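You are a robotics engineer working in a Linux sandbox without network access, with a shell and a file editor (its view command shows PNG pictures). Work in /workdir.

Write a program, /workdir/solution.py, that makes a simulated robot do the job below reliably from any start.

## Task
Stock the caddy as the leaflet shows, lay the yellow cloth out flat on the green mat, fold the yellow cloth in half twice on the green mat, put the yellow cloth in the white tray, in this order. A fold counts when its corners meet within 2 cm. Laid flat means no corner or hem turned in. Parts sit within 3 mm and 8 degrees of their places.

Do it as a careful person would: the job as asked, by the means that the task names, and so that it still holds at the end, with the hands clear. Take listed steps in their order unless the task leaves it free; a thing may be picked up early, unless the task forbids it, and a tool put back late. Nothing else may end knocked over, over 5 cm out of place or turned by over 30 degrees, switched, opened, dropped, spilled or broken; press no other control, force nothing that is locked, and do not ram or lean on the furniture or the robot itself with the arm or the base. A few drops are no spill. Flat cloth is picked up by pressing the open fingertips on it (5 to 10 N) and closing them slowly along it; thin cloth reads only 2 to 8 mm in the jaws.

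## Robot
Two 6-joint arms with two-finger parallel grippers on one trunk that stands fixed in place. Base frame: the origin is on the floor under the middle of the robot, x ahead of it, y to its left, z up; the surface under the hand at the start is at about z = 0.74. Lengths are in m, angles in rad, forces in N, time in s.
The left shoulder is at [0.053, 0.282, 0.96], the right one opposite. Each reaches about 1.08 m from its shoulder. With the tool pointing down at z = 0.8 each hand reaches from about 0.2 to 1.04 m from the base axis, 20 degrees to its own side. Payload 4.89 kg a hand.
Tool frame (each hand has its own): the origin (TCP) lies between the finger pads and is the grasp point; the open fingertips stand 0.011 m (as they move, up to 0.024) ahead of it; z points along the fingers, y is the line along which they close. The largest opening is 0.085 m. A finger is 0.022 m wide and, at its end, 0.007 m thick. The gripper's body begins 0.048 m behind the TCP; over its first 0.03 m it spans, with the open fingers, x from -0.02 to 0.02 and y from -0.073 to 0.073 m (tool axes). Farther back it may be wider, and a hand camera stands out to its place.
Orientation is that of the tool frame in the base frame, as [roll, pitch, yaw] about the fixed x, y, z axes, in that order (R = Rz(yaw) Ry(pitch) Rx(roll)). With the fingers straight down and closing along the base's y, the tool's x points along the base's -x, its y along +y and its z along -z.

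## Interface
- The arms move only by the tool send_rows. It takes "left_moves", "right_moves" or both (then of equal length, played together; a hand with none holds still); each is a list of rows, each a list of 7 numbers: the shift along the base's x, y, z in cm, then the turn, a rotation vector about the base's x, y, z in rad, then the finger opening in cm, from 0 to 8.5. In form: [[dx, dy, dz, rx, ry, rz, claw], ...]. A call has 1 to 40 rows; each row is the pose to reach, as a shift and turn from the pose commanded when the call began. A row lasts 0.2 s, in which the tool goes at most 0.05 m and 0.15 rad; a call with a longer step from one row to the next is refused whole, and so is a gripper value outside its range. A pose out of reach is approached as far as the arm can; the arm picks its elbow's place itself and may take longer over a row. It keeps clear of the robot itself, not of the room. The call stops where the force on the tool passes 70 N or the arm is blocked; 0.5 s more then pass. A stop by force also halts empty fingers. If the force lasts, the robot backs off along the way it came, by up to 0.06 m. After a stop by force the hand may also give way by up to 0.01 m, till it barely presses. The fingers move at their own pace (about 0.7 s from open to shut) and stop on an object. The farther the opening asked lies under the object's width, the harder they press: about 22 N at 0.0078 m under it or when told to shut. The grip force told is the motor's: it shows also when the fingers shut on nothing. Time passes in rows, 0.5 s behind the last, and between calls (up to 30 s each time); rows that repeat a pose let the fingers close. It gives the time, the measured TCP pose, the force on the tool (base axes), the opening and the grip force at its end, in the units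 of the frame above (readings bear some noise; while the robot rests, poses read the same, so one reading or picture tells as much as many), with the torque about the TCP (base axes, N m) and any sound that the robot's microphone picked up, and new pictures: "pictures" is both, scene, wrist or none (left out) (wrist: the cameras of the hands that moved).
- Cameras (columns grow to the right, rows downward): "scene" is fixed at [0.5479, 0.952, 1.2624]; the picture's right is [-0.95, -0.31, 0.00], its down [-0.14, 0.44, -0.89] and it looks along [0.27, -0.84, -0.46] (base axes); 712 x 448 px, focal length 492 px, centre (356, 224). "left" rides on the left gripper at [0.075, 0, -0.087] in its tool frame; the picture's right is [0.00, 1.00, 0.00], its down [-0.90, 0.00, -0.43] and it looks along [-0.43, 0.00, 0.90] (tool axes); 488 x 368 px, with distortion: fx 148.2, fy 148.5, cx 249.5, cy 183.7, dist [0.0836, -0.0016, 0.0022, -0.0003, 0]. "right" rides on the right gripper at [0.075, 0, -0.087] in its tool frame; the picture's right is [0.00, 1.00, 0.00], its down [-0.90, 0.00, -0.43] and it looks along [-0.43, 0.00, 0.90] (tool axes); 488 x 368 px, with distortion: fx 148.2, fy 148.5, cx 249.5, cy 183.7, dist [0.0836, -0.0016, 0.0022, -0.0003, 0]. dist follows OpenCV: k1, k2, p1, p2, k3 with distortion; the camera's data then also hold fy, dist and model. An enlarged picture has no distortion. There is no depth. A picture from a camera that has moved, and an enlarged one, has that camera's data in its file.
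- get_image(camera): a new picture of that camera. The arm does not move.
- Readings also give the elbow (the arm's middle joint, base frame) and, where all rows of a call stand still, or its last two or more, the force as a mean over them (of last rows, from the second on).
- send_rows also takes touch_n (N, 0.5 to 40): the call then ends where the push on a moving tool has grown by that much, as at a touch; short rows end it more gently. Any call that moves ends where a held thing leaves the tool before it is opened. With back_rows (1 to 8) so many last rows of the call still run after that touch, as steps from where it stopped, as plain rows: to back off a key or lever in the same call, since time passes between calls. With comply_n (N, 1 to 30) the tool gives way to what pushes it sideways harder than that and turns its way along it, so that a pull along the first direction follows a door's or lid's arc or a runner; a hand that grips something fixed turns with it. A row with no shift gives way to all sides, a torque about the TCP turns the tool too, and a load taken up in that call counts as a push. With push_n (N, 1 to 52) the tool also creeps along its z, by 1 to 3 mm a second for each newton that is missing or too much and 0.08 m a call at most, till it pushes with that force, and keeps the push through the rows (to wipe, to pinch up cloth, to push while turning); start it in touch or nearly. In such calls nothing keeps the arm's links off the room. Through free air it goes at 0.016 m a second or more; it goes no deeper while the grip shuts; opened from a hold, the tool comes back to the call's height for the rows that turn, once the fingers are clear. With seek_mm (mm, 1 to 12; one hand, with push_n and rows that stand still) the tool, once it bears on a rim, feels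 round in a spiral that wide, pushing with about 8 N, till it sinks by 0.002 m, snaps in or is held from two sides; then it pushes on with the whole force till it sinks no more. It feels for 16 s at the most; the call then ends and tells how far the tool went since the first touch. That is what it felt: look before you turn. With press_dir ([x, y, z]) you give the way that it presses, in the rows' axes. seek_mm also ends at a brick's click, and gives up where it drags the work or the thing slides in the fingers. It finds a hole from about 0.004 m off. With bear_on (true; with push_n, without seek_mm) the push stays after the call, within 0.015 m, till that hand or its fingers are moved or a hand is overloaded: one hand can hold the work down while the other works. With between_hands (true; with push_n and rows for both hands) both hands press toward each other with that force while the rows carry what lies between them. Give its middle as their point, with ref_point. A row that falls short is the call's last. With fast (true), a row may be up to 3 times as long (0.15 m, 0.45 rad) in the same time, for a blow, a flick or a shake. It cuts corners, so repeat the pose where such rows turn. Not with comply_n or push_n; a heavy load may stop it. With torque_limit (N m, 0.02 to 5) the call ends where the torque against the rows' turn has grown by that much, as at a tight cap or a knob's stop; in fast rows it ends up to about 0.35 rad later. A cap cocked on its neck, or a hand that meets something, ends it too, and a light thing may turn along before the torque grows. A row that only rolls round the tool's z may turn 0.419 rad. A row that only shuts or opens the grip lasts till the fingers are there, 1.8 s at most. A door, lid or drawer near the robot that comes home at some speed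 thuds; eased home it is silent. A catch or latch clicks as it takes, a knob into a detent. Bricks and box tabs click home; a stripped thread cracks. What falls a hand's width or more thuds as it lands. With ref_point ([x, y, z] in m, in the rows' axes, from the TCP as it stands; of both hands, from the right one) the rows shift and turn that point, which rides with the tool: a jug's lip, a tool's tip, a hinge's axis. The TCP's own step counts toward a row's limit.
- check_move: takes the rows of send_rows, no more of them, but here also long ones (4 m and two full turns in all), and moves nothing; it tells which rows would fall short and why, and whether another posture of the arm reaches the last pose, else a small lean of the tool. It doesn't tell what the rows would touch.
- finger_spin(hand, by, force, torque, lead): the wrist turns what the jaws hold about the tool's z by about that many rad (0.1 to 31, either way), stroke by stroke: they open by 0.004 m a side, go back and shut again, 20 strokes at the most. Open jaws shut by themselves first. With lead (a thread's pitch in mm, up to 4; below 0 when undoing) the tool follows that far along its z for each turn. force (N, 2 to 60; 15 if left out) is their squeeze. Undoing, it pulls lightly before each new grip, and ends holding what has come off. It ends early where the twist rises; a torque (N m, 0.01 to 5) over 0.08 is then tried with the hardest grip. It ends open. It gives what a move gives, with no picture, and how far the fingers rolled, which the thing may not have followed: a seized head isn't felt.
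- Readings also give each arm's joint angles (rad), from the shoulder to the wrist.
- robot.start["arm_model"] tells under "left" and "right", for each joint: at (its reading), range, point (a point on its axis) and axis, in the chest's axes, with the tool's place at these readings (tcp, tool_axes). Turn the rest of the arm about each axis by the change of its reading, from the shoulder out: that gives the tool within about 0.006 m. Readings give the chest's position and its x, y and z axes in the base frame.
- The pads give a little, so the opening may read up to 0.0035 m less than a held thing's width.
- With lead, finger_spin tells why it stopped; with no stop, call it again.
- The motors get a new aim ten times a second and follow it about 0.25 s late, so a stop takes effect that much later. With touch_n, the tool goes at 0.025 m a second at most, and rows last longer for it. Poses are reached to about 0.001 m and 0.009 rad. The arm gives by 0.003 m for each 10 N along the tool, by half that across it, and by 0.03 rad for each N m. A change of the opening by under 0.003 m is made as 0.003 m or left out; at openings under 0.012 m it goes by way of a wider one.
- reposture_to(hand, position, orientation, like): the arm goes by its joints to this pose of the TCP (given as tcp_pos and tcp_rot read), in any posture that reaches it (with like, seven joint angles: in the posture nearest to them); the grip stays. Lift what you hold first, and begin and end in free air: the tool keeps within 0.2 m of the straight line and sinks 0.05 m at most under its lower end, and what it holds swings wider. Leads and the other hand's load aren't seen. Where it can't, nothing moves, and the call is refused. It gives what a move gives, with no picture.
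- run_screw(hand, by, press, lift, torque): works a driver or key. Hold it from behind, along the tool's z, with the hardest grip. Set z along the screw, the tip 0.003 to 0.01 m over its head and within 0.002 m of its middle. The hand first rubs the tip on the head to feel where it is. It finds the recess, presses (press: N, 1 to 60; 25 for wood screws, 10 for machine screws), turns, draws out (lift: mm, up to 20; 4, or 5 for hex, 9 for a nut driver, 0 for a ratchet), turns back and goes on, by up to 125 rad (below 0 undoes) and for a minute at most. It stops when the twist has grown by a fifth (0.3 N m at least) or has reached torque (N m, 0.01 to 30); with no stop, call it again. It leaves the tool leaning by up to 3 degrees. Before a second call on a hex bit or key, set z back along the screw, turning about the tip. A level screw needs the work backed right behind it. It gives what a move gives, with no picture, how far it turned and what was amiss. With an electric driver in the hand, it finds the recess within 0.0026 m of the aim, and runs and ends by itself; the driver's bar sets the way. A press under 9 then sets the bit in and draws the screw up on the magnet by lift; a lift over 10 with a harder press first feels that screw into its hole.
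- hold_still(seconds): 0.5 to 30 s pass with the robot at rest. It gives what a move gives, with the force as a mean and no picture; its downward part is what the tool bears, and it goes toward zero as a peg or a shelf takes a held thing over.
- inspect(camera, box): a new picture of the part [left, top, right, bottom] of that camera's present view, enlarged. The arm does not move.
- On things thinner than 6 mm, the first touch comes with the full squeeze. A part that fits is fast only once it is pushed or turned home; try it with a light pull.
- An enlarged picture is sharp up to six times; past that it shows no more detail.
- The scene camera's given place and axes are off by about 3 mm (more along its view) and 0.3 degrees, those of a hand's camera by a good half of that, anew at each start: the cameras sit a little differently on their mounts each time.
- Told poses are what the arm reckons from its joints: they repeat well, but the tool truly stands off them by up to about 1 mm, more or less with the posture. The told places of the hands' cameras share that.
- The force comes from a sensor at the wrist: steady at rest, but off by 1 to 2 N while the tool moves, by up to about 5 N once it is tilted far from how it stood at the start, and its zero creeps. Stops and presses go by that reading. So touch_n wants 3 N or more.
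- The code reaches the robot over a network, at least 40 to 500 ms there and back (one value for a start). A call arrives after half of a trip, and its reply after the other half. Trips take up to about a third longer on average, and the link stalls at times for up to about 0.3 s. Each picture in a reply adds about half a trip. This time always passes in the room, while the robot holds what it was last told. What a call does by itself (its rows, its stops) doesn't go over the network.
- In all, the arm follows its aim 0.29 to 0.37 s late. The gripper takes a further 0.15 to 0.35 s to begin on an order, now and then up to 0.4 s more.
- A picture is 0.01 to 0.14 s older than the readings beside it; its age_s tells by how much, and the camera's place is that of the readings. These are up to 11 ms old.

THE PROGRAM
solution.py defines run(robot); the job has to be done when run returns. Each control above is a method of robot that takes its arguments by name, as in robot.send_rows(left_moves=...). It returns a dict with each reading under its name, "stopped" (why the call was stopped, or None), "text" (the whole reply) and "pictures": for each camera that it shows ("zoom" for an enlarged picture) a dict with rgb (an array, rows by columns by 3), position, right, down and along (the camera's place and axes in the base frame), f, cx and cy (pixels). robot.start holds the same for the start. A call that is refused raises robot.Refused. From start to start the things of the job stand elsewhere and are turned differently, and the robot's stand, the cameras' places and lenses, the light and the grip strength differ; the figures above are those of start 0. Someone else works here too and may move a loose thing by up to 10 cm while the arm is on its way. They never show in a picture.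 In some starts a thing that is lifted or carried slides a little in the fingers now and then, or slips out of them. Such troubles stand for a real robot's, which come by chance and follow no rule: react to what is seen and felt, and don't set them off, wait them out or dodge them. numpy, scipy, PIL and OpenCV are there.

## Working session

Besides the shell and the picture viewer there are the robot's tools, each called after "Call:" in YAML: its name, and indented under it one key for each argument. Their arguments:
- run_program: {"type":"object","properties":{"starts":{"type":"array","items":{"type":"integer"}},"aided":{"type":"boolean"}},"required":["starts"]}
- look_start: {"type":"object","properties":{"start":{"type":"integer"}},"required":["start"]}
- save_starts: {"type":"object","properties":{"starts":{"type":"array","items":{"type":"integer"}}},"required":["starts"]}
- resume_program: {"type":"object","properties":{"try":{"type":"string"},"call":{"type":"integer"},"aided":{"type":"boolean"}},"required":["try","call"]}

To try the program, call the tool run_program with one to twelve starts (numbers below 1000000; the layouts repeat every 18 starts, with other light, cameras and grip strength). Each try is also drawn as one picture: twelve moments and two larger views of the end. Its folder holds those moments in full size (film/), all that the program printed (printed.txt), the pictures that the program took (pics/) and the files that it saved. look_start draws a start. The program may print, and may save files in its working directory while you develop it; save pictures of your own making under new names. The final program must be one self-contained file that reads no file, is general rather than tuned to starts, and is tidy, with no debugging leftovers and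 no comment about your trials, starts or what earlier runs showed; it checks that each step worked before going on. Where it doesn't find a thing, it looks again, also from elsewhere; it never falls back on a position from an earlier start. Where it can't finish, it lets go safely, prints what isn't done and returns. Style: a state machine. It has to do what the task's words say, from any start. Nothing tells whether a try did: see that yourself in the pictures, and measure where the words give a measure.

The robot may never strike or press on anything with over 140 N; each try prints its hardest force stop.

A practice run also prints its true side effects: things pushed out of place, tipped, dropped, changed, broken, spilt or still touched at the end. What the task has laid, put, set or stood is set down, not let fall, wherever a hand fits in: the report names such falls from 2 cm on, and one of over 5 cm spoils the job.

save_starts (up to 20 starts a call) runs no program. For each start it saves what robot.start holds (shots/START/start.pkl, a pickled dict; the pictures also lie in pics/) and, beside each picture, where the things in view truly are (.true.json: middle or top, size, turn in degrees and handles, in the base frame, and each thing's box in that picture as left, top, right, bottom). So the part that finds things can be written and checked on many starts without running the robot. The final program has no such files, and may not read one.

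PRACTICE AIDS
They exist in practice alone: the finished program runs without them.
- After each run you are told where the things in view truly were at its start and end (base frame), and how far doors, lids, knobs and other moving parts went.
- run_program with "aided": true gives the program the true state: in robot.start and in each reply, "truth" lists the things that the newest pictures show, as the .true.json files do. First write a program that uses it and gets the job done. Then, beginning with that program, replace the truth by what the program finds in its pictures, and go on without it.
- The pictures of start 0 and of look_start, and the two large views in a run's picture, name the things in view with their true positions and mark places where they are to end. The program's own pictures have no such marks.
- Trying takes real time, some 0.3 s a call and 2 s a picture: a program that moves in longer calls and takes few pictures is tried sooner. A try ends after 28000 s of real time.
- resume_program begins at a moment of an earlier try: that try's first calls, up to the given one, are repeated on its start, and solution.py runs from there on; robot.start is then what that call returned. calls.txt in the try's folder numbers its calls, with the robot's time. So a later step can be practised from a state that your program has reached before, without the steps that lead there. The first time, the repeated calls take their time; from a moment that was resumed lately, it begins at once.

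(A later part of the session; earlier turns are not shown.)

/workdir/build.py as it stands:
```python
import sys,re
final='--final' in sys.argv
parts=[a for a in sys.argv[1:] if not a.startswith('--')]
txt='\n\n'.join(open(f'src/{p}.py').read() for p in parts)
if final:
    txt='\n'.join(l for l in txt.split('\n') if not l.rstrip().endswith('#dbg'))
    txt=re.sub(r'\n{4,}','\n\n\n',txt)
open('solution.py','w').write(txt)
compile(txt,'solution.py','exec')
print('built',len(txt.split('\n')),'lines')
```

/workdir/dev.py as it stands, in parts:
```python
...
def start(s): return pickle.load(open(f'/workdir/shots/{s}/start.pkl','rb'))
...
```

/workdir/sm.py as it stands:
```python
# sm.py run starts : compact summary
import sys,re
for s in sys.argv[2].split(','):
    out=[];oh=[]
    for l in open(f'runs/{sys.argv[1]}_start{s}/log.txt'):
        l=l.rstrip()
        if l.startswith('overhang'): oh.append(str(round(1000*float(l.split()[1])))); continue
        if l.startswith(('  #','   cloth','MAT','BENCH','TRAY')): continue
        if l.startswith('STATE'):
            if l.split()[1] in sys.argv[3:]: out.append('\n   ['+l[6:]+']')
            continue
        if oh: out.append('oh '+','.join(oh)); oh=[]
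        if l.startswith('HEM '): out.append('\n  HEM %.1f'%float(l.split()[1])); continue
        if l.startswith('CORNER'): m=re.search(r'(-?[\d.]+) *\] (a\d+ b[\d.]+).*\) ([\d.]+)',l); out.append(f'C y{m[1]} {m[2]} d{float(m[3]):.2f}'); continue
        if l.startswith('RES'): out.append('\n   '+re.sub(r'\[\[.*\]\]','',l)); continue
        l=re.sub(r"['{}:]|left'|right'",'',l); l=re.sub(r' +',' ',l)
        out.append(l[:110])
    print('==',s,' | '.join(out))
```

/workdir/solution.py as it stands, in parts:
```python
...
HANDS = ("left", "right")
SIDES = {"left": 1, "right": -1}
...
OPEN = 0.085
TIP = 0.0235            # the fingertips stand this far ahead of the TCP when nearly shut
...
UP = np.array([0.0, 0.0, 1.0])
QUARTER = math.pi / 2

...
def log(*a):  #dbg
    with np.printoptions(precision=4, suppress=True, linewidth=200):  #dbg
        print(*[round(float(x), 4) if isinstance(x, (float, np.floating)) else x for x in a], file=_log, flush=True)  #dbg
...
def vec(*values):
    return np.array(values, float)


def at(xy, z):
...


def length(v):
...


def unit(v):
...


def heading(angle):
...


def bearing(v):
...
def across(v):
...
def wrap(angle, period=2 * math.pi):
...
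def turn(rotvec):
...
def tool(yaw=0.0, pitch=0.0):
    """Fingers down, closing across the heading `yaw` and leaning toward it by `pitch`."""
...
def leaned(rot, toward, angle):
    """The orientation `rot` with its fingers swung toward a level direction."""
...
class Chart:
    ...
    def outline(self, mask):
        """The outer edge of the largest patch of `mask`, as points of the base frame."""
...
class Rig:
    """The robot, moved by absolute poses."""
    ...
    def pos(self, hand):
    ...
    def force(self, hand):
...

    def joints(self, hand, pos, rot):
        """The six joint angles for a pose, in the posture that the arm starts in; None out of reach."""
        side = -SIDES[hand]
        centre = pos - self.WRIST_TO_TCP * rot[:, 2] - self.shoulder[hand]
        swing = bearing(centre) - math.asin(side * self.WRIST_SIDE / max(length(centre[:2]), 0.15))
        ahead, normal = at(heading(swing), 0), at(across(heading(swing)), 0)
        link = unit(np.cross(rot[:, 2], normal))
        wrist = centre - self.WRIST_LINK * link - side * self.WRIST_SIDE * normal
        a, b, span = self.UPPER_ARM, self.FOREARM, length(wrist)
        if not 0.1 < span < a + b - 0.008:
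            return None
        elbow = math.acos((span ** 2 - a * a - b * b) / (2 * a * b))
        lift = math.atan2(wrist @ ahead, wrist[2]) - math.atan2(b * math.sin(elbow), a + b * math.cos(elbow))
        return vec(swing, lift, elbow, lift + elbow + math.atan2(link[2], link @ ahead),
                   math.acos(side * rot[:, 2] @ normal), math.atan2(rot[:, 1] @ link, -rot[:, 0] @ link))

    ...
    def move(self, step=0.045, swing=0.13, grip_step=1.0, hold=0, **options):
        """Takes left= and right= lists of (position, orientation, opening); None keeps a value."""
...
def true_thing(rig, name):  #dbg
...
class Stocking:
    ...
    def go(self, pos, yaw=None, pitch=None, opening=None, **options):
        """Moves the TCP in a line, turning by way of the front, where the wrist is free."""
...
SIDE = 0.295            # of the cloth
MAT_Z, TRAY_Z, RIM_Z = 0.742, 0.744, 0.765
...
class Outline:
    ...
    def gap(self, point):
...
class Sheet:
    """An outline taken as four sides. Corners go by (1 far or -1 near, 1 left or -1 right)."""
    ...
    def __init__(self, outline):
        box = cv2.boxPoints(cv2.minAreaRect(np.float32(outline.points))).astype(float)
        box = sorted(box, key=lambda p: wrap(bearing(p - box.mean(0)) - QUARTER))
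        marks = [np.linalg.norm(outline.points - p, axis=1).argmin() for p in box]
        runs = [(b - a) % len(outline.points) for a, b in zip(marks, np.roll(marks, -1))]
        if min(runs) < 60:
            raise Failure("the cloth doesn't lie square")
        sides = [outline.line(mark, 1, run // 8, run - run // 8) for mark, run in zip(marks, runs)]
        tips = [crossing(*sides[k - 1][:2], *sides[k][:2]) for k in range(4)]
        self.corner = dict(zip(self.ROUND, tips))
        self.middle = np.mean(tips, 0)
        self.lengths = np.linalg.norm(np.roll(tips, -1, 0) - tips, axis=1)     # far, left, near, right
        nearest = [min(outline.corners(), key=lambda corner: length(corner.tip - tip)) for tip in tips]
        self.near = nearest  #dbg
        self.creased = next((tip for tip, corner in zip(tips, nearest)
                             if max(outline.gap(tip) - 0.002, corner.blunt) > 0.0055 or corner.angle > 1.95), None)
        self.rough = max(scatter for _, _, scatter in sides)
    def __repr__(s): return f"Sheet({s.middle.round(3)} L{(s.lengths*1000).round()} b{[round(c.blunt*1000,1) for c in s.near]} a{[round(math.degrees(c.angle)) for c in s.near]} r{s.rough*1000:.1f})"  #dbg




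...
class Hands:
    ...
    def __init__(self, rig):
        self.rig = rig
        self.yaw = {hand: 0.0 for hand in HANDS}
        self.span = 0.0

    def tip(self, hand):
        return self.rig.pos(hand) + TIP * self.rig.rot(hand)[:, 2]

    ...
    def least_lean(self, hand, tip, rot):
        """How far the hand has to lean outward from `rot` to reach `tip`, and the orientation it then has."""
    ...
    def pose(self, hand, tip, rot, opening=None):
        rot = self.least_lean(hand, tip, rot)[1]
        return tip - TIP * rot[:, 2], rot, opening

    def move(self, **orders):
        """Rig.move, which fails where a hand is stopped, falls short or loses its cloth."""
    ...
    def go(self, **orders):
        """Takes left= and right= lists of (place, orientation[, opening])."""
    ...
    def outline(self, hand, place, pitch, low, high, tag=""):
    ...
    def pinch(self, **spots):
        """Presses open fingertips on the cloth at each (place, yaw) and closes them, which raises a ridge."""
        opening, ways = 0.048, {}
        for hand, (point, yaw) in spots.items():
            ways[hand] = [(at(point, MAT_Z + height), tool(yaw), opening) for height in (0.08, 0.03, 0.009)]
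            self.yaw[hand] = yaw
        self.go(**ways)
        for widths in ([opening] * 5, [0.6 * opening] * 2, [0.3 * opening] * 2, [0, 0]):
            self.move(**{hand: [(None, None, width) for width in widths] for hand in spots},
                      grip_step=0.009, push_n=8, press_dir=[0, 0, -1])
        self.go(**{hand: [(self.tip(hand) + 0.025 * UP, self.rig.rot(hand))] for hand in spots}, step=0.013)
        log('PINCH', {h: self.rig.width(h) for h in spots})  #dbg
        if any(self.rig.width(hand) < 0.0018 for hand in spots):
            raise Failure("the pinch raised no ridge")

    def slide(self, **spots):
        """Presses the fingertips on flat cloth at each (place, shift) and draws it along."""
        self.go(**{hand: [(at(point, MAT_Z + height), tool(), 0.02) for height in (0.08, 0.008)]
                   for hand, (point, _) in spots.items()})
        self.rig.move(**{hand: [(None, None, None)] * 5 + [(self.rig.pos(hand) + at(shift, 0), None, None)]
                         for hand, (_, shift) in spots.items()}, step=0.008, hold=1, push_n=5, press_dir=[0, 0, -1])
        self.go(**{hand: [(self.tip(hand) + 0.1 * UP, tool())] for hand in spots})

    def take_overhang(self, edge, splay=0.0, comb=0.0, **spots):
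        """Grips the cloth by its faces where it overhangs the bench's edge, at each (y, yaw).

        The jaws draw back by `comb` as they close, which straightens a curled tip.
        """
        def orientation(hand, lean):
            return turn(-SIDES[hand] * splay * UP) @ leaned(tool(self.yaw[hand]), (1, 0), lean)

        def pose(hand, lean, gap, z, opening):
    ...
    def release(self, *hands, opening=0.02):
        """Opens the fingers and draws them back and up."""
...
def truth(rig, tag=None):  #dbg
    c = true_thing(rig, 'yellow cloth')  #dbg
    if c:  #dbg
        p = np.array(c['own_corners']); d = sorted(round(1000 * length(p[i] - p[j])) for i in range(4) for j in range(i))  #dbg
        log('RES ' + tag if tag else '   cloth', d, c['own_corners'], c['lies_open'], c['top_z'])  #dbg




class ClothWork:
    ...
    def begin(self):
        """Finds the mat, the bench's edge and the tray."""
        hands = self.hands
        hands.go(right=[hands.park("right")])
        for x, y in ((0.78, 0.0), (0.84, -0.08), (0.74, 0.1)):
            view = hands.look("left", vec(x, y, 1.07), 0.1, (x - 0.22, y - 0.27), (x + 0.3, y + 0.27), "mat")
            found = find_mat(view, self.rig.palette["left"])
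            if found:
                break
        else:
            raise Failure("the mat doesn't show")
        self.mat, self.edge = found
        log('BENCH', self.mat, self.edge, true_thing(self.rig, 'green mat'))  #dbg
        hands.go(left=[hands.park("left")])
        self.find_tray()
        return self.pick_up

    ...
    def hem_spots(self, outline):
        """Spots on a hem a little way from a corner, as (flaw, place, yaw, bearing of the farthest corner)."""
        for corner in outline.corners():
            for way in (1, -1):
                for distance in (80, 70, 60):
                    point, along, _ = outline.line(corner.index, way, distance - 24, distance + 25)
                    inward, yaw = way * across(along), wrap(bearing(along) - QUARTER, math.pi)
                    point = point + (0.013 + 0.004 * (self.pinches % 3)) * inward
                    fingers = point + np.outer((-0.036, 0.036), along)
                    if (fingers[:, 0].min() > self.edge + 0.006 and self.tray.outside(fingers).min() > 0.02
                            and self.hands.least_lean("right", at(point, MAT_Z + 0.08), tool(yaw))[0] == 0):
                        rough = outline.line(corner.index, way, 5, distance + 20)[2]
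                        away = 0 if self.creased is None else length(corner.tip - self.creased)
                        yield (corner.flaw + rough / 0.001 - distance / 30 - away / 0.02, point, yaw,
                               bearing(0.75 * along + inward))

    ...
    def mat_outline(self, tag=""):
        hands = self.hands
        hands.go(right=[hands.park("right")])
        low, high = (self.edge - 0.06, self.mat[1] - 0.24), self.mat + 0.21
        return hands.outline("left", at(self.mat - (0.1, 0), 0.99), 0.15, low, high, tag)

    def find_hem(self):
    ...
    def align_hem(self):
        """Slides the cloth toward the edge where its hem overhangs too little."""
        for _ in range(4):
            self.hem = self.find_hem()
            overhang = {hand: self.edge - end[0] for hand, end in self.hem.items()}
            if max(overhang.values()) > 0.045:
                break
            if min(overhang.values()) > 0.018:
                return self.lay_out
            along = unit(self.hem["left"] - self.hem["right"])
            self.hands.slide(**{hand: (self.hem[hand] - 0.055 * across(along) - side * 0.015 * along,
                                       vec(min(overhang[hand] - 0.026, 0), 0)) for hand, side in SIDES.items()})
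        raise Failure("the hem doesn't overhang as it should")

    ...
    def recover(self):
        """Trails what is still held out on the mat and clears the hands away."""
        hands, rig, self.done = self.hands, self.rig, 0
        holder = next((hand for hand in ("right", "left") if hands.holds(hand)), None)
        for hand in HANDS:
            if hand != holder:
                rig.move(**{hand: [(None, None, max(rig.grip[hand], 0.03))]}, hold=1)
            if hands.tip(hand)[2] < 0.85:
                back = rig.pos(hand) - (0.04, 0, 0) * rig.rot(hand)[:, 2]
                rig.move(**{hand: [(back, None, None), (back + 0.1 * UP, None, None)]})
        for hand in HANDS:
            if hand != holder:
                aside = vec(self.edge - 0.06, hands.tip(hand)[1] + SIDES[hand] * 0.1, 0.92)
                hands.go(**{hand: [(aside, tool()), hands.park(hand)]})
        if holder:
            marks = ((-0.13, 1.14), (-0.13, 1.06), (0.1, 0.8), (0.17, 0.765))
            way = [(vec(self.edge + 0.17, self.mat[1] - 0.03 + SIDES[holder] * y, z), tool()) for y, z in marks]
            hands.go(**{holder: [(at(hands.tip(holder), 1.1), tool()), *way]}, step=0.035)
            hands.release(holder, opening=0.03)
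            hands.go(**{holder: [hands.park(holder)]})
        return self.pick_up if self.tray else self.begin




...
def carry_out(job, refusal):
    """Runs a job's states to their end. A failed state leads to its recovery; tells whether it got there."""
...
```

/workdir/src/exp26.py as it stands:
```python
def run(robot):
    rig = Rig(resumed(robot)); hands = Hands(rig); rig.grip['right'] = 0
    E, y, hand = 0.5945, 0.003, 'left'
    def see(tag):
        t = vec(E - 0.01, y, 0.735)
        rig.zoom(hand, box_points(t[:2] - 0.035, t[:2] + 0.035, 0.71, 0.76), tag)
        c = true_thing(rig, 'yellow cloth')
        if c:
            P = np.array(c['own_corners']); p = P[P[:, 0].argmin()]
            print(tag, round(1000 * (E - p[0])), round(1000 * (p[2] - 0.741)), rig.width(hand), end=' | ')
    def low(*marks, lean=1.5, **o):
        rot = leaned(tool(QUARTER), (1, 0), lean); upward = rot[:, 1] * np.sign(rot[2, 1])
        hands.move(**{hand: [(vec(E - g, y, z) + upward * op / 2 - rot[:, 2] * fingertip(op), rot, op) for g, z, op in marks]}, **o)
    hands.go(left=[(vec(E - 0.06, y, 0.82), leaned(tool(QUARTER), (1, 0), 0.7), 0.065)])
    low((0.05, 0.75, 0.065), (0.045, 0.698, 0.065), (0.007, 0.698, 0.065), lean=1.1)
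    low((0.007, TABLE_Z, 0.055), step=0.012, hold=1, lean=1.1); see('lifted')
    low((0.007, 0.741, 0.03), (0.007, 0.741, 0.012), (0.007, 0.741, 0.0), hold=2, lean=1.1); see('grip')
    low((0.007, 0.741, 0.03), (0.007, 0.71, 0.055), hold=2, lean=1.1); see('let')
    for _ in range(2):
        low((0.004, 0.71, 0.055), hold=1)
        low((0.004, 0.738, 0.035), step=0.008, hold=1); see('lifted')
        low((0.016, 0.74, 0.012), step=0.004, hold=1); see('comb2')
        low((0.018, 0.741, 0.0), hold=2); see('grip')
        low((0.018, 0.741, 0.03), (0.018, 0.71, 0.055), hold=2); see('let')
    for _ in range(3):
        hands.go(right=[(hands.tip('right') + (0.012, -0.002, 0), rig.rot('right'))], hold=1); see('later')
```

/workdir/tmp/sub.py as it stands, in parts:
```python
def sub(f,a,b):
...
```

```bash
cd /workdir; cat tmp/sub.py; cat > tmp/e1.py <<'E'
import sys; sys.path.insert(0,'tmp')
from sub import sub
# wall guard
sub('base','''    def joints(self, hand, pos, rot):
        """The six joint angles for a pose, in the posture that the arm starts in; None out of reach."""
        side = -SIDES[hand]
        centre = pos - self.WRIST_TO_TCP * rot[:, 2] - self.shoulder[hand]
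        swing = bearing(centre) - math.asin(side * self.WRIST_SIDE / max(length(centre[:2]), 0.15))
        ahead, normal = at(heading(swing), 0), at(across(heading(swing)), 0)
        link = unit(np.cross(rot[:, 2], normal))
        wrist = centre - self.WRIST_LINK * link - side * self.WRIST_SIDE * normal
        a, b''','''    def wrist(self, hand, pos, rot):
        """For a pose: the forearm's end as seen from the shoulder, the arm's swing and the link that follows."""
        side = -SIDES[hand]
        centre = pos - self.WRIST_TO_TCP * rot[:, 2] - self.shoulder[hand]
        swing = bearing(centre) - math.asin(side * self.WRIST_SIDE / max(length(centre[:2]), 0.15))
        normal = at(across(heading(swing)), 0)
        link = unit(np.cross(rot[:, 2], normal))
        return centre - self.WRIST_LINK * link - side * self.WRIST_SIDE * normal, swing, link

    def joints(self, hand, pos, rot):
        """The six joint angles for a pose, in the posture that the arm starts in; None out of reach."""
        wrist, swing, link = self.wrist(hand, pos, rot)
        side, ahead, normal = -SIDES[hand], at(heading(swing), 0), at(across(heading(swing)), 0)
        a, b''')
sub('hands','''        self.span = 0.0

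''','''        self.span = 0.0
        self.wall = -math.inf       # the least y that a forearm may go to

''')
sub('hands','''        rot = self.least_lean(hand, tip, rot)[1]
        return tip''','''        rot, rig = self.least_lean(hand, tip, rot)[1], self.rig
        for _ in range(25):
            if rig.shoulder[hand][1] + rig.wrist(hand, tip - TIP * rot[:, 2], rot)[0][1] < self.wall:
                rot = leaned(rot, (0, -1), 0.02)
        return tip''')
sub('hands','''            self.move(**{hand: [(None, None, width) for width in widths] for hand in spots},
                      grip_step=0.009, push_n=8, press_dir=[0, 0, -1])
''','''            for _ in range(3):
                if not self.rig.move(**{hand: [(None, None, width) for width in widths] for hand in spots},
                                     grip_step=0.009, push_n=8, press_dir=DOWN):
                    break
                widths = widths[-1:] * 2
''')
sub('hands','push_n=5, press_dir=[0, 0, -1])','push_n=5, press_dir=DOWN)')
sub('base','QUARTER = math.pi / 2','DOWN = [0, 0, -1]\nQUARTER = math.pi / 2')
sub('hands','''    def take_overhang(''','''    def stroke(self, hand, start, end, anchor):
        """Strokes the cloth from `start` to `end`, while the other hand holds it down at `anchor`."""
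        other, rig = HANDS[hand == "left"], self.rig
        rot = tool(wrap(bearing(end - start), math.pi), 0.3 * (start[0] > anchor[0]))
        self.go(**{hand: [(at(start, MAT_Z + height), rot, 0.008) for height in (0.12, 0.009)],
                   other: [(at(anchor, MAT_Z + height), tool(), 0.02) for height in (0.12, 0.008)]}, hold=2)
        push, still = max(rig.force(hand)[2] + 3, 1), [(None, None, None)] * 5
        rig.move(**{other: still}, push_n=14, press_dir=DOWN, bear_on=True)
        rig.move(**{hand: still + [(rig.pos(hand) + at(end - start, 0), None, None)]},
                 step=0.006, push_n=push, press_dir=DOWN)
        self.go(**{hand: [(self.tip(hand) + 0.12 * UP, rig.rot(hand))] for hand in HANDS})

    def take_overhang(''')
sub('cloth','''        self.mat, self.edge = found
''','''        self.mat, self.edge = found
        hands.wall = self.mat[1] - 0.55
''')
sub('cloth','''                            and self.hands.least_lean(''','''                            and point[1] > self.hands.wall + 0.105
                            and self.hands.least_lean(''')
sub('cloth','''            if hand != holder:
                aside = vec(self.edge - 0.06, hands.tip(hand)[1] + SIDES[hand] * 0.1, 0.92)
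''','''            if hand != holder:
                aside = vec(self.edge - 0.06, np.clip(hands.tip(hand)[1] + SIDES[hand] * 0.1, -0.4, 0.4), 0.96)
''')
sub('cloth','self.hem[hand] - 0.055 * across(along)','self.hem[hand] - 0.085 * across(along)')
sub('cloth','''        return hands.outline("left", at(self.mat - (0.1, 0), 0.99), 0.15, low, high, tag)
''','''        place = at(self.mat - (0.02, 0), 1.04)
        points = hands.outline("left", place, 0.1, low, high).points
        return hands.outline("left", place, 0.1, points.min(0) - 0.02, points.max(0) + 0.02, tag)
''')
sub('sight','''        self.rough = max(''','''        square = SIDE / 2 * np.array(self.ROUND)
        spin = turn(np.mean([wrap(bearing(tip - self.middle) - bearing(p)) for tip, p in zip(tips, square)]) * UP)
        self.short = [max(outline.gap(tip), outline.gap(self.middle + spin[:2, :2] @ p)) for tip, p in zip(tips, square)]
        self.gaps = [outline.gap(tip) for tip in tips]  #dbg
        self.rough = max(''')
sub('sight',''' r{s.rough*1000:.1f})"''',''' g{np.round(np.array(s.gaps)*1000,1)} s{np.round(np.array(s.short)*1000,1)} r{s.rough*1000:.1f})"''')
E
python3 tmp/e1.py
cat > src/exp27.py <<'E'


class Smooth(ClothWork):
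    def see(self, tag):
        self.sheet = sheet = Sheet(self.mat_outline(tag))
        c = np.array(true_thing(self.rig, 'yellow cloth')['own_corners'])
        tips = [sheet.corner[k] for k in Sheet.ROUND]
        own = [c[np.linalg.norm(c[:, :2] - t, axis=1).argmin()] for t in tips]
        mid = np.mean(own, 0)
        log('SEE', tag, 'true in', np.array([1000 * (0.2098 - length((o - mid)[:2])) for o in own]).round(), 'z', np.array([1000 * (o[2] - 0.743) for o in own]).round(), true_thing(self.rig, 'yellow cloth')['top_z'], sheet)
        return sheet

    def wipe(self, key, inward=False):
        sheet = self.sheet; tip = sheet.corner[key]; out = unit(tip - sheet.middle)
        hand = "left" if key[1] > 0 else "right"
        anchor = sheet.middle - 0.09 * out
        self.hands.go(left=[(at(sheet.middle + (-0.03, 0.12), 0.93), tool())], right=[(at(sheet.middle + (-0.03, -0.14), 0.93), tool())])
        if inward:
            self.hands.stroke(hand, tip - 0.018 * out, tip - 0.05 * out, anchor)
        self.hands.stroke(hand, tip - 0.085 * out, tip + 0.02 * out, anchor)

    def check_flat(self):
        hands = self.hands
        sheet = self.see('flat')
        for key, short in zip(Sheet.ROUND, sheet.short):
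            if short > 0.004:
                log('WIPE', key); self.wipe(key)
        sheet = self.see('wiped')
        for end in (-1, 1):
            spots = {h: (sheet.corner[end, s] - 0.024 * unit(sheet.corner[end, s] - sheet.middle), -end * s * QUARTER / 2 * (1 if h == 'left' else -1)) for h, s in SIDES.items()}
            hands.go(**{h: [(at(spots[h][0] - (0.04, 0), 0.93), tool())] for h in HANDS})
            if end == 1: spots.pop('left')
            try: hands.pinch(**spots)
            except Failure as e: log('nopinch')
            hands.go(**{h: [(at(spots[h][0], MAT_Z + 0.008), self.rig.rot(h))] for h in spots})
            hands.release(*spots)
        for rnd in range(3):
            sheet = self.see('dog%d' % rnd)
            for key, short in zip(Sheet.ROUND, sheet.short):
                if short > 0.0045 or (rnd == 0 and key == (1, 1)):
                    log('WIPE', key); self.wipe(key, rnd == 1)
        self.see('end')


def run(robot):
    global PATIENCE
    PATIENCE = 1
    rig = Rig(robot)
    job = Smooth(rig)
    rig.move(left=[(vec(0.7, 0.2, 1.05), tool(), OPEN)])
    try:
        print(carry_out(job, robot.Refused))
    except Exception as e:
        import traceback; log(traceback.format_exc()); print(repr(e)[:200])
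E
cp solution.py tmp/solution_041.py; python3 build.py base colour sight hands cloth main exp27 && python3 -c "import ast;ast.parse(open('solution.py').read())"
```

```text
def sub(f,a,b):
    f='src/'+f+'.py'; s=open(f).read(); assert s.count(a)==1,(f,a,s.count(a)); open(f,'w').write(s.replace(a,b))
built 1198 lines
```

Call:
run_program:
  starts: [5,7,9,10,13,16,2,12]
  aided: true

```text
start 5: the program ran to its end; ended at 250 s after 163 calls; force stops 0; side effects: none; picture: runs/042_start5/film.png
truly, at the start (base frame, m): air blower middle [0.781, 0.209, 0.802], turned -16.0 degrees; acetone dropper middle [0.707, 0.46, 0.785], turned -130.0 degrees; alcohol dropper middle [0.695, 0.191, 0.785], turned 140.0 degrees; swab tube middle [0.823, 0.289, 0.787], turned 0.0 degrees; inspection loupe middle [0.771, 0.308, 0.763], turned -100.0 degrees; lens tissue pack middle [0.785, 0.409, 0.771], turned 47.0 degrees; finger cot tub middle [0.786, 0.14, 0.765], turned -67.0 degrees; lens brush middle [0.689, 0.284, 0.786], turned -109.0 degrees; yellow cloth middle [0.771, -0.395, 0.758], its own corners [[0.725, -0.301, 0.741], [0.796, -0.323, 0.744], [0.807, -0.346, 0.767], [0.696, -0.52, 0.741]], 31% lying open; green mat top [0.87, -0.07, 0.742], turned -90.0 degrees; white tray top [1.092, -0.367, 0.744], turned -68.0 degrees
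truly, at the end (base frame, m): air blower middle [0.781, 0.209, 0.802], turned -16.0 degrees; acetone dropper middle [0.707, 0.46, 0.785], turned -130.0 degrees; alcohol dropper middle [0.695, 0.191, 0.785], turned 140.0 degrees; swab tube middle [0.823, 0.289, 0.787], turned 0.0 degrees; inspection loupe middle [0.771, 0.308, 0.763], turned -100.0 degrees; lens tissue pack middle [0.785, 0.409, 0.771], turned 47.0 degrees; finger cot tub middle [0.786, 0.14, 0.765], turned -67.0 degrees; lens brush middle [0.689, 0.284, 0.786], turned -109.0 degrees; yellow cloth middle [0.809, -0.142, 0.748], its own corners [[0.906, -0.229, 0.749], [0.638, -0.194, 0.74], [0.903, -0.243, 0.745], [0.898, 0.042, 0.763]], 48% lying open; green mat top [0.87, -0.07, 0.742], turned -90.0 degrees; white tray top [1.092, -0.367, 0.744], turned -68.0 degrees
first_corner: missed the overhanging cloth
align_hem: the near hem isn't straight
False

start 7: the program ran to its end; ended at 280 s after 170 calls; force stops 0; side effects: optics cloth on the floor; picture: runs/042_start7/film.png
truly, at the start (base frame, m): air blower middle [0.815, 0.31, 0.802], turned -40.0 degrees; acetone dropper middle [0.798, 0.562, 0.785], turned 101.0 degrees; alcohol dropper middle [0.81, 0.221, 0.785], turned -75.0 degrees; swab tube middle [0.708, 0.237, 0.787], turned 93.0 degrees; inspection loupe middle [0.735, 0.331, 0.763], turned 83.0 degrees; lens tissue pack middle [0.808, 0.402, 0.771], turned 130.0 degrees; finger cot tub middle [0.704, 0.493, 0.765], turned 166.0 degrees; lens brush middle [0.803, 0.462, 0.786], turned -96.0 degrees; yellow cloth middle [0.773, -0.378, 0.759], its own corners [[0.745, -0.283, 0.741], [0.819, -0.326, 0.743], [0.809, -0.346, 0.771], [0.672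, -0.433, 0.741]], 25% lying open; green mat top [0.87, -0.02, 0.742], turned -90.0 degrees; white tray top [1.007, -0.346, 0.744], turned -83.0 degrees; cleaning caddy middle [0.94, 0.34, 0.754], turned -90.0 degrees
truly, at the end (base frame, m): air blower middle [0.815, 0.31, 0.802], turned -40.0 degrees; acetone dropper middle [0.798, 0.562, 0.785], turned 101.0 degrees; alcohol dropper middle [0.81, 0.221, 0.785], turned -75.0 degrees; swab tube middle [0.708, 0.237, 0.787], turned 93.0 degrees; inspection loupe middle [0.735, 0.331, 0.763], turned 83.0 degrees; lens tissue pack middle [0.808, 0.402, 0.771], turned 130.0 degrees; finger cot tub middle [0.704, 0.493, 0.765], turned 166.0 degrees; lens brush middle [0.803, 0.462, 0.786], turned -96.0 degrees; yellow cloth middle [0.587, -0.248, 0.007], its own corners [[0.656, -0.356, 0.027], [0.463, -0.165, 0.001], [0.626, -0.069, 0.001], [0.664, -0.286, 0.003]], 54% lying open; green mat top [0.87, -0.02, 0.742], turned -90.0 degrees; white tray top [1.007, -0.346, 0.744], turned -83.0 degrees
check_flat: the cloth doesn't show
pick_up: the cloth doesn't show
False

start 9: the program ran to its end; ended at 282 s after 182 calls; force stops 0; side effects: none; picture: runs/042_start9/film.png
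truly, at the start (base frame, m): air blower middle [0.709, 0.272, 0.802], turned 57.0 degrees; acetone dropper middle [0.805, 0.45, 0.785], turned -109.0 degrees; alcohol dropper middle [0.752, 0.354, 0.785], turned 64.0 degrees; swab tube middle [0.7, 0.594, 0.787], turned 168.0 degrees; inspection loupe middle [0.832, 0.269, 0.763], turned 149.0 degrees; lens tissue pack middle [0.827, 0.598, 0.771], turned 101.0 degrees; finger cot tub middle [0.727, 0.415, 0.765], turned 109.0 degrees; lens brush middle [0.819, 0.521, 0.786], turned -87.0 degrees; yellow cloth middle [0.787, -0.271, 0.758], its own corners [[0.751, -0.176, 0.741], [0.821, -0.203, 0.743], [0.835, -0.226, 0.755], [0.692, -0.365, 0.741]], 26% lying open; green mat top [0.87, 0.03, 0.742], turned -90.0 degrees; white tray top [1.056, -0.307, 0.744], turned -88.0 degrees
truly, at the end (base frame, m): air blower middle [0.709, 0.272, 0.802], turned 57.0 degrees; acetone dropper middle [0.805, 0.45, 0.785], turned -109.0 degrees; alcohol dropper middle [0.752, 0.354, 0.785], turned 64.0 degrees; swab tube middle [0.7, 0.594, 0.787], turned 168.0 degrees; inspection loupe middle [0.832, 0.269, 0.763], turned 149.0 degrees; lens tissue pack middle [0.827, 0.598, 0.771], turned 101.0 degrees; finger cot tub middle [0.727, 0.415, 0.765], turned 109.0 degrees; lens brush middle [0.819, 0.521, 0.786], turned -87.0 degrees; yellow cloth middle [0.786, 0.006, 0.747], its own corners [[0.918, -0.122, 0.743], [0.626, -0.111, 0.739], [0.683, 0.012, 0.743], [0.899, 0.141, 0.766]], 72% lying open; green mat top [0.87, 0.03, 0.742], turned -90.0 degrees; white tray top [1.056, -0.307, 0.744], turned -88.0 degrees
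second_corner: the cloth slipped from the left hand
align_hem: the near hem isn't straight
False

start 10: the program ran to its end; ended at 276 s after 168 calls; force stops 3, the hardest at 82 N; side effects: none; picture: runs/042_start10/film.png
truly, at the start (base frame, m): air blower middle [0.734, 0.259, 0.802], turned 102.0 degrees; acetone dropper middle [0.725, 0.153, 0.785], turned 93.0 degrees; alcohol dropper middle [0.834, 0.199, 0.785], turned -170.0 degrees; swab tube middle [0.687, 0.407, 0.787], turned 177.0 degrees; inspection loupe middle [0.82, 0.273, 0.763], turned -50.0 degrees; lens tissue pack middle [0.787, 0.384, 0.771], turned 70.0 degrees; finger cot tub middle [0.778, 0.156, 0.765], turned -6.0 degrees; lens brush middle [0.678, 0.325, 0.786], turned -95.0 degrees; yellow cloth middle [0.754, -0.436, 0.761], its own corners [[0.717, -0.351, 0.748], [0.794, -0.381, 0.741], [0.807, -0.393, 0.754], [0.671, -0.487, 0.741]], 24% lying open; green mat top [0.87, -0.07, 0.742], turned -90.0 degrees; white tray top [0.981, -0.402, 0.744], turned -92.0 degrees; white tray middle [0.981, -0.402, 0.752], turned -92.0 degrees
truly, at the end (base frame, m): air blower middle [0.734, 0.259, 0.802], turned 102.0 degrees; acetone dropper middle [0.725, 0.153, 0.785], turned 93.0 degrees; alcohol dropper middle [0.834, 0.199, 0.785], turned -170.0 degrees; swab tube middle [0.687, 0.407, 0.787], turned 177.0 degrees; inspection loupe middle [0.82, 0.273, 0.763], turned -50.0 degrees; lens tissue pack middle [0.787, 0.384, 0.771], turned 70.0 degrees; finger cot tub middle [0.778, 0.156, 0.765], turned -6.0 degrees; lens brush middle [0.678, 0.325, 0.786], turned -95.0 degrees; yellow cloth middle [0.84, -0.148, 0.754], its own corners [[0.957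, -0.184, 0.748], [0.905, -0.253, 0.75], [0.794, -0.194, 0.743], [0.782, 0.012, 0.743]], 36% lying open; green mat top [0.87, -0.07, 0.742], turned -90.0 degrees; white tray top [0.981, -0.402, 0.744], turned -92.0 degrees; cleaning caddy middle [0.94, 0.29, 0.754], turned -90.0 degrees
check_flat: the left hand fell short
recover: stopped in row 3 (right hand): the force on the tool passed its limit at 70 N (the readings are from after the stop) (hand on the other arm); the commanded pose is now the measured one
recover: stopped in row 4 (right hand): the force on the tool passed its limit at 82 N (the readings are from after the stop) (hand on the other arm); the commanded pose is now the measured one
recover: stopped in row 3 (right hand): the force on the tool passed its limit at 75 N (the readings are from after the stop); the commanded pose is now the measured one
False

start 13: the program ran to its end; ended at 315 s after 174 calls; force stops 0; side effects: none; picture: runs/042_start13/film.png
truly, at the start (base frame, m): air blower middle [0.806, 0.394, 0.802], turned -130.0 degrees; acetone dropper middle [0.722, 0.611, 0.785], turned -41.0 degrees; alcohol dropper middle [0.688, 0.271, 0.785], turned -43.0 degrees; swab tube middle [0.787, 0.563, 0.787], turned -155.0 degrees; inspection loupe middle [0.791, 0.263, 0.763], turned -55.0 degrees; lens tissue pack middle [0.879, 0.571, 0.771], turned 177.0 degrees; finger cot tub middle [0.716, 0.395, 0.765], turned -154.0 degrees; lens brush middle [0.817, 0.481, 0.786], turned -117.0 degrees; yellow cloth middle [0.781, -0.27, 0.76], its own corners [[0.754, -0.182, 0.741], [0.827, -0.222, 0.742], [0.833, -0.233, 0.752], [0.67, -0.313, 0.741]], 24% lying open; green mat top [0.87, 0.03, 0.742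], turned -90.0 degrees; white tray top [1.002, -0.316, 0.744], turned -107.0 degrees
truly, at the end (base frame, m): air blower middle [0.806, 0.394, 0.802], turned -130.0 degrees; acetone dropper middle [0.722, 0.611, 0.785], turned -41.0 degrees; alcohol dropper middle [0.688, 0.271, 0.785], turned -43.0 degrees; swab tube middle [0.787, 0.563, 0.787], turned -155.0 degrees; inspection loupe middle [0.791, 0.263, 0.763], turned -55.0 degrees; lens tissue pack middle [0.879, 0.571, 0.771], turned 177.0 degrees; finger cot tub middle [0.716, 0.395, 0.765], turned -154.0 degrees; lens brush middle [0.817, 0.481, 0.786], turned -117.0 degrees; yellow cloth middle [0.778, -0.021, 0.757], its own corners [[0.777, 0.128, 0.745], [0.748, -0.064, 0.743], [0.819, -0.069, 0.749], [0.772, 0.13, 0.746]], 29% lying open; green mat top [0.87, 0.03, 0.742], turned -90.0 degrees; white tray top [1.002, -0.316, 0.744], turned -107.0 degrees
lay_out: missed the overhanging cloth
pick_up: the pinch raised no ridge
False

start 16: the program ran to its end; ended at 373 s after 215 calls; force stops 0; side effects: none; picture: runs/042_start16/film.png
truly, at the start (base frame, m): air blower middle [0.794, 0.257, 0.802], turned -64.0 degrees; acetone dropper middle [0.699, 0.428, 0.785], turned -167.0 degrees; alcohol dropper middle [0.662, 0.134, 0.785], turned -87.0 degrees; swab tube middle [0.783, 0.162, 0.787], turned 123.0 degrees; inspection loupe middle [0.707, 0.202, 0.763], turned -107.0 degrees; lens tissue pack middle [0.778, 0.399, 0.771], turned -89.0 degrees; finger cot tub middle [0.715, 0.139, 0.765], turned -90.0 degrees; lens brush middle [0.727, 0.345, 0.786], turned -80.0 degrees; yellow cloth middle [0.775, -0.428, 0.759], its own corners [[0.732, -0.338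, 0.746], [0.802, -0.37, 0.741], [0.82, -0.393, 0.755], [0.683, -0.495, 0.744]], 27% lying open; green mat top [0.87, -0.07, 0.742], turned -90.0 degrees; white tray top [0.998, -0.416, 0.744], turned -94.0 degrees
truly, at the end (base frame, m): air blower middle [0.794, 0.257, 0.802], turned -64.0 degrees; acetone dropper middle [0.699, 0.428, 0.785], turned -167.0 degrees; alcohol dropper middle [0.66, 0.134, 0.785], turned -85.0 degrees; swab tube middle [0.783, 0.162, 0.787], turned 123.0 degrees; inspection loupe middle [0.707, 0.202, 0.763], turned -107.0 degrees; lens tissue pack middle [0.778, 0.399, 0.771], turned -89.0 degrees; finger cot tub middle [0.715, 0.139, 0.765], turned -90.0 degrees; lens brush middle [0.727, 0.345, 0.786], turned -80.0 degrees; yellow cloth middle [0.865, -0.089, 0.752], its own corners [[0.924, -0.18, 0.743], [0.979, 0.036, 0.743], [0.703, -0.01, 0.745], [0.853, -0.221, 0.743]], 59% lying open; green mat top [0.87, -0.07, 0.742], turned -90.0 degrees; white tray top [0.998, -0.416, 0.744], turned -94.0 degrees
check_flat: the left hand fell short
first_corner: stopped in row 7 (right hand): the held thing left the tool; the commanded pose is now the measured one
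False

start 2: the program ran to its end; ended at 339 s after 182 calls; force stops 0; side effects: none; picture: runs/042_start2/film.png
truly, at the start (base frame, m): air blower middle [0.675, 0.298, 0.802], turned 11.0 degrees; acetone dropper middle [0.912, 0.545, 0.785], turned -122.0 degrees; alcohol dropper middle [0.726, 0.484, 0.785], turned 168.0 degrees; swab tube middle [0.782, 0.422, 0.787], turned -135.0 degrees; inspection loupe middle [0.601, 0.021, 0.763], turned 76.0 degrees; lens tissue pack middle [0.716, 0.566, 0.771], turned 134.0 degrees; finger cot tub middle [0.784, 0.277, 0.765], turned -65.0 degrees; lens brush middle [0.658, 0.426, 0.786], turned -96.0 degrees; yellow cloth middle [0.73, -0.333, 0.757], its own corners [[0.696, -0.244, 0.741], [0.782, -0.28, 0.742], [0.783, -0.289, 0.746], [0.622, -0.39, 0.741]], 26% lying open; green mat top [0.82, -0.02, 0.742], turned -90.0 degrees; white tray top [1.053, -0.322, 0.744], turned -55.0 degrees; cleaning caddy middle [0.89, 0.34, 0.754], turned -90.0 degrees
truly, at the end (base frame, m): air blower middle [0.675, 0.298, 0.802], turned 11.0 degrees; acetone dropper middle [0.912, 0.545, 0.785], turned -122.0 degrees; alcohol dropper middle [0.726, 0.484, 0.785], turned 168.0 degrees; swab tube middle [0.782, 0.422, 0.787], turned -135.0 degrees; inspection loupe middle [0.61, 0.02, 0.763], turned 70.0 degrees; lens tissue pack middle [0.716, 0.566, 0.771], turned 134.0 degrees; finger cot tub middle [0.784, 0.277, 0.765], turned -65.0 degrees; lens brush middle [0.658, 0.426, 0.786], turned -96.0 degrees; yellow cloth middle [0.749, -0.029, 0.753], its own corners [[0.773, -0.237, 0.763], [0.66, 0.027, 0.743], [0.735, 0.052, 0.743], [0.776, 0.016, 0.743]], 43% lying open; green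 mat top [0.82, -0.02, 0.742], turned -90.0 degrees; white tray top [1.053, -0.322, 0.744], turned -55.0 degrees; cleaning caddy middle [0.89, 0.34, 0.754], turned -90.0 degrees
second_corner: the second corner doesn't trail open
offer_hem: the hands don't hold the two ends of a hem
False

start 12: the program ran to its end; ended at 555 s after 251 calls; force stops 0; side effects: cs alcohol on the floor; picture: runs/042_start12/film.png
truly, at the start (base frame, m): air blower middle [0.679, 0.272, 0.802], turned 70.0 degrees; acetone dropper middle [0.778, 0.231, 0.785], turned -68.0 degrees; alcohol dropper middle [0.637, 0.196, 0.785], turned -85.0 degrees; swab tube middle [0.749, 0.386, 0.787], turned 45.0 degrees; inspection loupe middle [0.746, 0.445, 0.763], turned -90.0 degrees; lens tissue pack middle [0.773, 0.527, 0.771], turned -158.0 degrees; finger cot tub middle [0.688, 0.181, 0.765], turned 7.0 degrees; lens brush middle [0.686, 0.385, 0.786], turned -54.0 degrees; yellow cloth middle [0.72, -0.392, 0.758], its own corners [[0.67, -0.303, 0.747], [0.749, -0.299, 0.741], [0.777, -0.355, 0.747], [0.67, -0.495, 0.741]], 28% lying open; green mat top [0.82, -0.02, 0.742], turned -90.0 degrees; white tray top [0.992, -0.363, 0.744], turned -79.0 degrees
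truly, at the end (base frame, m): air blower middle [0.679, 0.272, 0.802], turned 70.0 degrees; acetone dropper middle [0.778, 0.231, 0.785], turned -68.0 degrees; alcohol dropper middle [0.854, 0.173, 0.016], turned -95.0 degrees; swab tube middle [0.749, 0.386, 0.787], turned 45.0 degrees; inspection loupe middle [0.746, 0.445, 0.763], turned -90.0 degrees; lens tissue pack middle [0.773, 0.527, 0.771], turned -158.0 degrees; finger cot tub middle [0.687, 0.19, 0.765], turned 2.0 degrees; lens brush middle [0.686, 0.385, 0.786], turned -54.0 degrees; yellow cloth middle [0.793, -0.089, 0.751], its own corners [[0.677, 0.051, 0.747], [0.868, -0.012, 0.743], [0.95, -0.212, 0.744], [0.681, -0.215, 0.743]], 65% lying open; green mat top [0.82, -0.02, 0.742], turned -90.0 degrees; white tray top [0.992, -0.363, 0.744], turned -79.0 degrees; cleaning caddy middle [0.89, 0.34, 0.754], turned -90.0 degrees
check_flat: the left hand fell short
pick_up: stopped in row 2 (right hand): the held thing left the tool; the commanded pose is now the measured one
False
```

```bash
cd /workdir; python3 sm.py 042 5,7,9,10,13,16,2,12 | cut -c1-900; grep -h '^SEE' runs/042_start*/log.txt
```

```text
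== 5 
  HEM 1.0 | PINCH 0.0023 | oh 91,80,71,51,49,46,43,36 | C y0.096 a86 b0.4 d0.34 | EDGE 0.0003 1.45 0.0138 | FAIL first_corner missed the overhanging cloth | 
  HEM 2.0 | PINCH 0.0023 | oh 74,66,60,55,53,48,40,32 | C y0.046 a75 b2.5 d0.31 | EDGE 0.0013 1.45 0.0099 | SPAN PC 0.3125 | oh 52,49,44,40,36 | C y-0.159 a78 b2.4 d0.28 | EDGE 0.0017 1.35 0.0138 | SPAN CD 0.2732 True | FAIL align_hem the near hem isnt straight
== 7 
  HEM 0.8 | PINCH 0.0026 | oh 93,79,71,62,55,50,41,34 | C y0.077 a85 b1.4 d0.35 | EDGE 0.0016 1.45 0.0116 | SPAN PC 0.3532 | oh 72,74,71,67,63,56,50,43,39 | C y0.033 a70 b3.0 d0.29 | EDGE 0.0016 1.45 0.0166 | SPAN CD 0.2747 True | HEMEND [0.028 0.036] 0.2686 | EDGE 0.0016, 0.0026 1.1 0.0 | SEE flat true in [ 2. 6. -3. 13.] z [0. 8. 3. 0.] 0.758 Sheet([ 0.859 -0.037] L[294. 302. 294. 285.] b[2.1, 2. | WIPE (-1, 1) | WIPE (-1, -1) | FAIL check_flat the cloth doesnt show | FAIL pick_up the cloth doesnt show
== 9 
  HEM 1.0 | PINCH 0.0023 | oh 97,87,67,61,56,51,38 | C y0.028 a77 b2.3 d0.34 | EDGE 0.0017 1.45 0.0163 | FAIL second_corner the cloth slipped from the left hand | 
  HEM 4.6 | PINCH 0.0023 | oh 90,79,72,61,53,54,50,44,30 | C y0.017 a86 b2.5 d0.34 | EDGE 0.0017 1.45 0.0079 | SPAN PC 0.3549 | oh 56,59,56,55,50,47,44,40,35 | C y0.048 a67 b4.0 d0.26 | EDGE 0.0017 1.45 0.0129 | SPAN CD 0.2656 True | FAIL align_hem the near hem isnt straight
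== 10 
  HEM 2.7 | PINCH 0.0031 | oh 65,52,32 | C y0.012 a118 b2.7 d0.25 | oh 83,71,67,58,45,36 | C y-0.008 a66 b3.6 d0.31 | EDGE 0.0016 1.45 0.0139 | SPAN PC 0.3152 | oh 41,40,40,38 | C y-0.172 a77 b2.3 d0.28 | EDGE 0.0016 1.35 0.0158 | SPAN CD 0.2678 True | HEMEND [0.035 0.041] 0.2523 | EDGE 0.0016, 0.0029 1.1 0.0 | SEE flat true in [26. 8. 14. 5.] z [ 2. 10. 0. 0.] 0.777 Sheet([ 0.86 -0.072] L[234. 299. 291. 291.] b[1.0, 3. | WIPE (1, -1) | WIPE (1, 1) | WIPE (-1, 1) | SEE wiped true in [52. 81. 73. 73.] z [7. 5. 0. 0.] 0.792 Sheet([ 0.84 -0.121] L[182. 242. 96. 314.] b[19.2, 8 | nopinch | FAIL check_flat the left hand fell short | FAIL recover stopped in row 3 (right hand) the force on the tool passed its limit at 70 N (the readings are fr | FAIL recover stopped in row 4 (right hand) the force on the tool passed its limit at 82 N (the readings are fr | FAIL recover stopped in row 3 (right h
== 13 
  HEM 3.8 | PINCH 0.0029 | oh 101,93,85,66,53,40,28 | C y-0.01 a102 b2.8 d0.34 | EDGE 0.002 1.45 0.0059 | SPAN PC 0.3692 | oh 66,65,64,67,64,58,57,53,48,44,38 | C y0.105 a75 b2.7 d0.29 | EDGE 0.0015 1.45 0.0163 | SPAN CD 0.2915 True | HEMEND [-0.015 0.035] 0.2782 | HEMEND [0.033 0.0327] 0.2614 | EDGE 0.002, 0.0 1.1 0.0 | FAIL lay_out missed the overhanging cloth | 
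  HEM 1.0 | PINCH 0.0015 | FAIL pick_up the pinch raised no ridge
== 16 
  HEM 0.0 | PINCH 0.0111 | oh 91,79,64,31 | C y0.056 a151 b0.3 d0.29 | oh 86,69,57,53,52,46,43,37 | C y0.082 a85 b0.6 d0.33 | EDGE 0.0015 1.45 0.0149 | SPAN PC 0.3407 | oh 81,79,74,71,66,59,53,45,40,31 | C y0.014 a77 b2.8 d0.29 | EDGE 0.0021 1.45 0.0088 | SPAN CD 0.2554 True | HEMEND [0.028 0.0222] 0.2893 | EDGE 0.0021, 0.0021 1.1 0.0 | SEE flat true in [ 1. 3. -2. 7.] z [0. 2. 1. 5.] 0.755 Sheet([ 0.871 -0.07 ] L[296. 297. 295. 299.] b[0.6, 3.0 | WIPE (-1, -1) | SEE wiped true in [45. 18. 59. 79.] z [1. 7. 0. 0.] 0.778 Sheet([ 0.842 -0.098] L[308. 317. 176. 177.] b[0.3,  | PINCH 0.0024, 0.0021 | PINCH 0.0024 | SEE dog0 true in [52. 3. 43. 70.] z [13. 4. 0. 4.] 0.778 Sheet([ 0.841 -0.092] L[272. 313. 225. 187.] b[1.0, 0 | WIPE (1, -1) | FAIL check_flat the left hand fell short | 
  HEM 1.6 | PINCH 0.0024 | FAIL first_corner stopped in row 7 (right hand) the held thing left the tool; the commanded pose is now the me
== 2 
  HEM 1.8 | PINCH 0.0032 | oh 89,84,63,49,39 | C y0.116 a114 b3.1 d0.33 | EDGE 0.0016 1.35 0.0169 | SPAN PC 0.3406 | oh 71,62,49,50,47,48,37 | C y0.011 a128 b0.9 d0.23 | FAIL second_corner the second corner doesnt trail open | 
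  HEM -0.4 | PINCH 0.0029 | oh 95,89,68,52,39 | C y0.078 a86 b2.4 d0.33 | EDGE 0.0026 1.45 0.0166 | SPAN PC 0.3344 | oh 54,50,49,45,42,35 | C y-0.027 a73 b3.4 d0.23 | EDGE 0.0016 1.45 0.0127 | SPAN CD 0.2209 True | FAIL offer_hem the hands dont hold the two ends of a hem
== 12 
  HEM 2.7 | PINCH 0.0027 | oh 84,65,62,59,56,49,41,31 | C y0.052 a79 b1.5 d0.32 | EDGE 0.0015 1.45 0.009 | SPAN PC 0.3425 | oh 46,44,42,38 | C y-0.114 a76 b4.1 d0.27 | EDGE 0.002 1.35 0.016 | SPAN CD 0.2742 True | HEMEND [0.001 0.0356] 0.285 | HEMEND [0.028 0.036] 0.2776 | EDGE 0.0015, 0.002 1.1 0.0 | SEE flat true in [ 1. -0. 1. 1.] z [0. 3. 0. 0.] 0.747 Sheet([ 0.814 -0.026] L[297. 297. 292. 296.] b[1.9, 2.1 | WIPE (1, -1) | SEE wiped true in [ 5. 13. -6. 13.] z [0. 3. 0. 0.] 0.754 Sheet([ 0.819 -0.03 ] L[270. 295. 297. 270.] b[3.2,  | nopinch | PINCH 0.0025 | SEE dog0 true in [ 6. 15. -2. 14.] z [18. 3. 0. 0.] 0.761 Sheet([ 0.814 -0.023] L[261. 291. 297. 262.] b[0.7,  | WIPE (1, 1) | WIPE (-1, 1) | WIPE (-1, -1) | SEE dog1 true in [11. -3. 11. 6.] z [4. 3. 0. 0.] 0.75 Sheet([ 0.821 -0.011] L[293. 296. 277. 272.] b[0.9, 2.4 | WIPE (1, -1) | WIPE (-1, 1) | WIPE (-1, -1) | SEE dog2 true 
  HEM -0.3 | FAIL pick_up stopped in row 2 (right hand) the held thing left the tool; the commanded pose is now the measure
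SEE flat true in [26.  8. 14.  5.] z [ 2. 10.  0.  0.] 0.777 Sheet([ 0.86  -0.072] L[234. 299. 291. 291.] b[1.0, 3.6, 5.4, 11.0] a[95, 79, 97, 53] g[10.3  0.7 13.9  1.2] s[25.9 27.7 17.5  1.5] r4.8)
SEE wiped true in [52. 81. 73. 73.] z [7. 5. 0. 0.] 0.792 Sheet([ 0.84  -0.121] L[182. 242.  96. 314.] b[19.2, 8.3, 2.2, 2.2] a[29, 39, 92, 92] g[45.6  2.9 40.2  9.6] s[ 76.3  86.6 109.4 128.6] r17.4)
SEE flat true in [ 1. -0.  1.  1.] z [0. 3. 0. 0.] 0.747 Sheet([ 0.814 -0.026] L[297. 297. 292. 296.] b[1.9, 2.1, 0.8, 1.2] a[97, 83, 93, 90] g[5.2 1.8 0.9 0.9] s[5.2 2.1 0.9 2.9] r0.5)
SEE wiped true in [ 5. 13. -6. 13.] z [0. 3. 0. 0.] 0.754 Sheet([ 0.819 -0.03 ] L[270. 295. 297. 270.] b[3.2, 2.2, 0.9, 1.0] a[77, 82, 90, 90] g[6.9 2.1 5.7 2.1] s[ 6.9 15.   5.7 16.1] r2.2)
SEE dog0 true in [ 6. 15. -2. 14.] z [18.  3.  0.  0.] 0.761 Sheet([ 0.814 -0.023] L[261. 291. 297. 262.] b[0.7, 1.8, 2.7, 1.1] a[139, 83, 99, 85] g[1.6 3.  8.5 0.8] s[ 1.6 17.5  8.5 17.5] r2.0)
SEE dog1 true in [11. -3. 11.  6.] z [4. 3. 0. 0.] 0.75 Sheet([ 0.821 -0.011] L[293. 296. 277. 272.] b[0.9, 2.4, 3.2, 2.8] a[80, 84, 91, 82] g[2.5 2.1 1.  6.4] s[12.1  2.1 13.3  6.4] r1.6)
SEE dog2 true in [40. 98. 35. 26.] z [ 5. 23.  0. -2.] 0.783 Sheet([ 0.779 -0.075] L[217. 149. 269. 292.] b[0.9, 0.2, 1.5, 0.7] a[79, 148, 87, 104] g[24.   2.7  5.4  7.2] s[ 34.1 104.5  57.6  12.2] r10.5)
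SEE flat true in [ 1.  3. -2.  7.] z [0. 2. 1. 5.] 0.755 Sheet([ 0.871 -0.07 ] L[296. 297. 295. 299.] b[0.6, 3.0, 1.1, 0.3] a[102, 86, 90, 114] g[3.4 1.5 1.3 9.6] s[3.4 1.5 1.3 9.6] r1.0)
SEE wiped true in [45. 18. 59. 79.] z [1. 7. 0. 0.] 0.778 Sheet([ 0.842 -0.098] L[308. 317. 176. 177.] b[0.3, 1.8, 1.0, 0.1] a[98, 89, 91, 124] g[ 1.2 35.7  7.8  8.5] s[67.6 35.7 54.7 73.4] r3.6)
SEE dog0 true in [52.  3. 43. 70.] z [13.  4.  0.  4.] 0.778 Sheet([ 0.841 -0.092] L[272. 313. 225. 187.] b[1.0, 0.9, 2.0, 0.5] a[118, 94, 118, 108] g[ 9.7 26.4 14.5  8.4] s[81.1 26.4 54.5 50.3] r4.5)
SEE flat true in [ 2.  6. -3. 13.] z [0. 8. 3. 0.] 0.758 Sheet([ 0.859 -0.037] L[294. 302. 294. 285.] b[2.1, 2.2, 1.9, 2.1] a[87, 82, 87, 83] g[1.3 3.  7.3 6.8] s[ 1.3  3.   7.3 14.8] r3.0)
```

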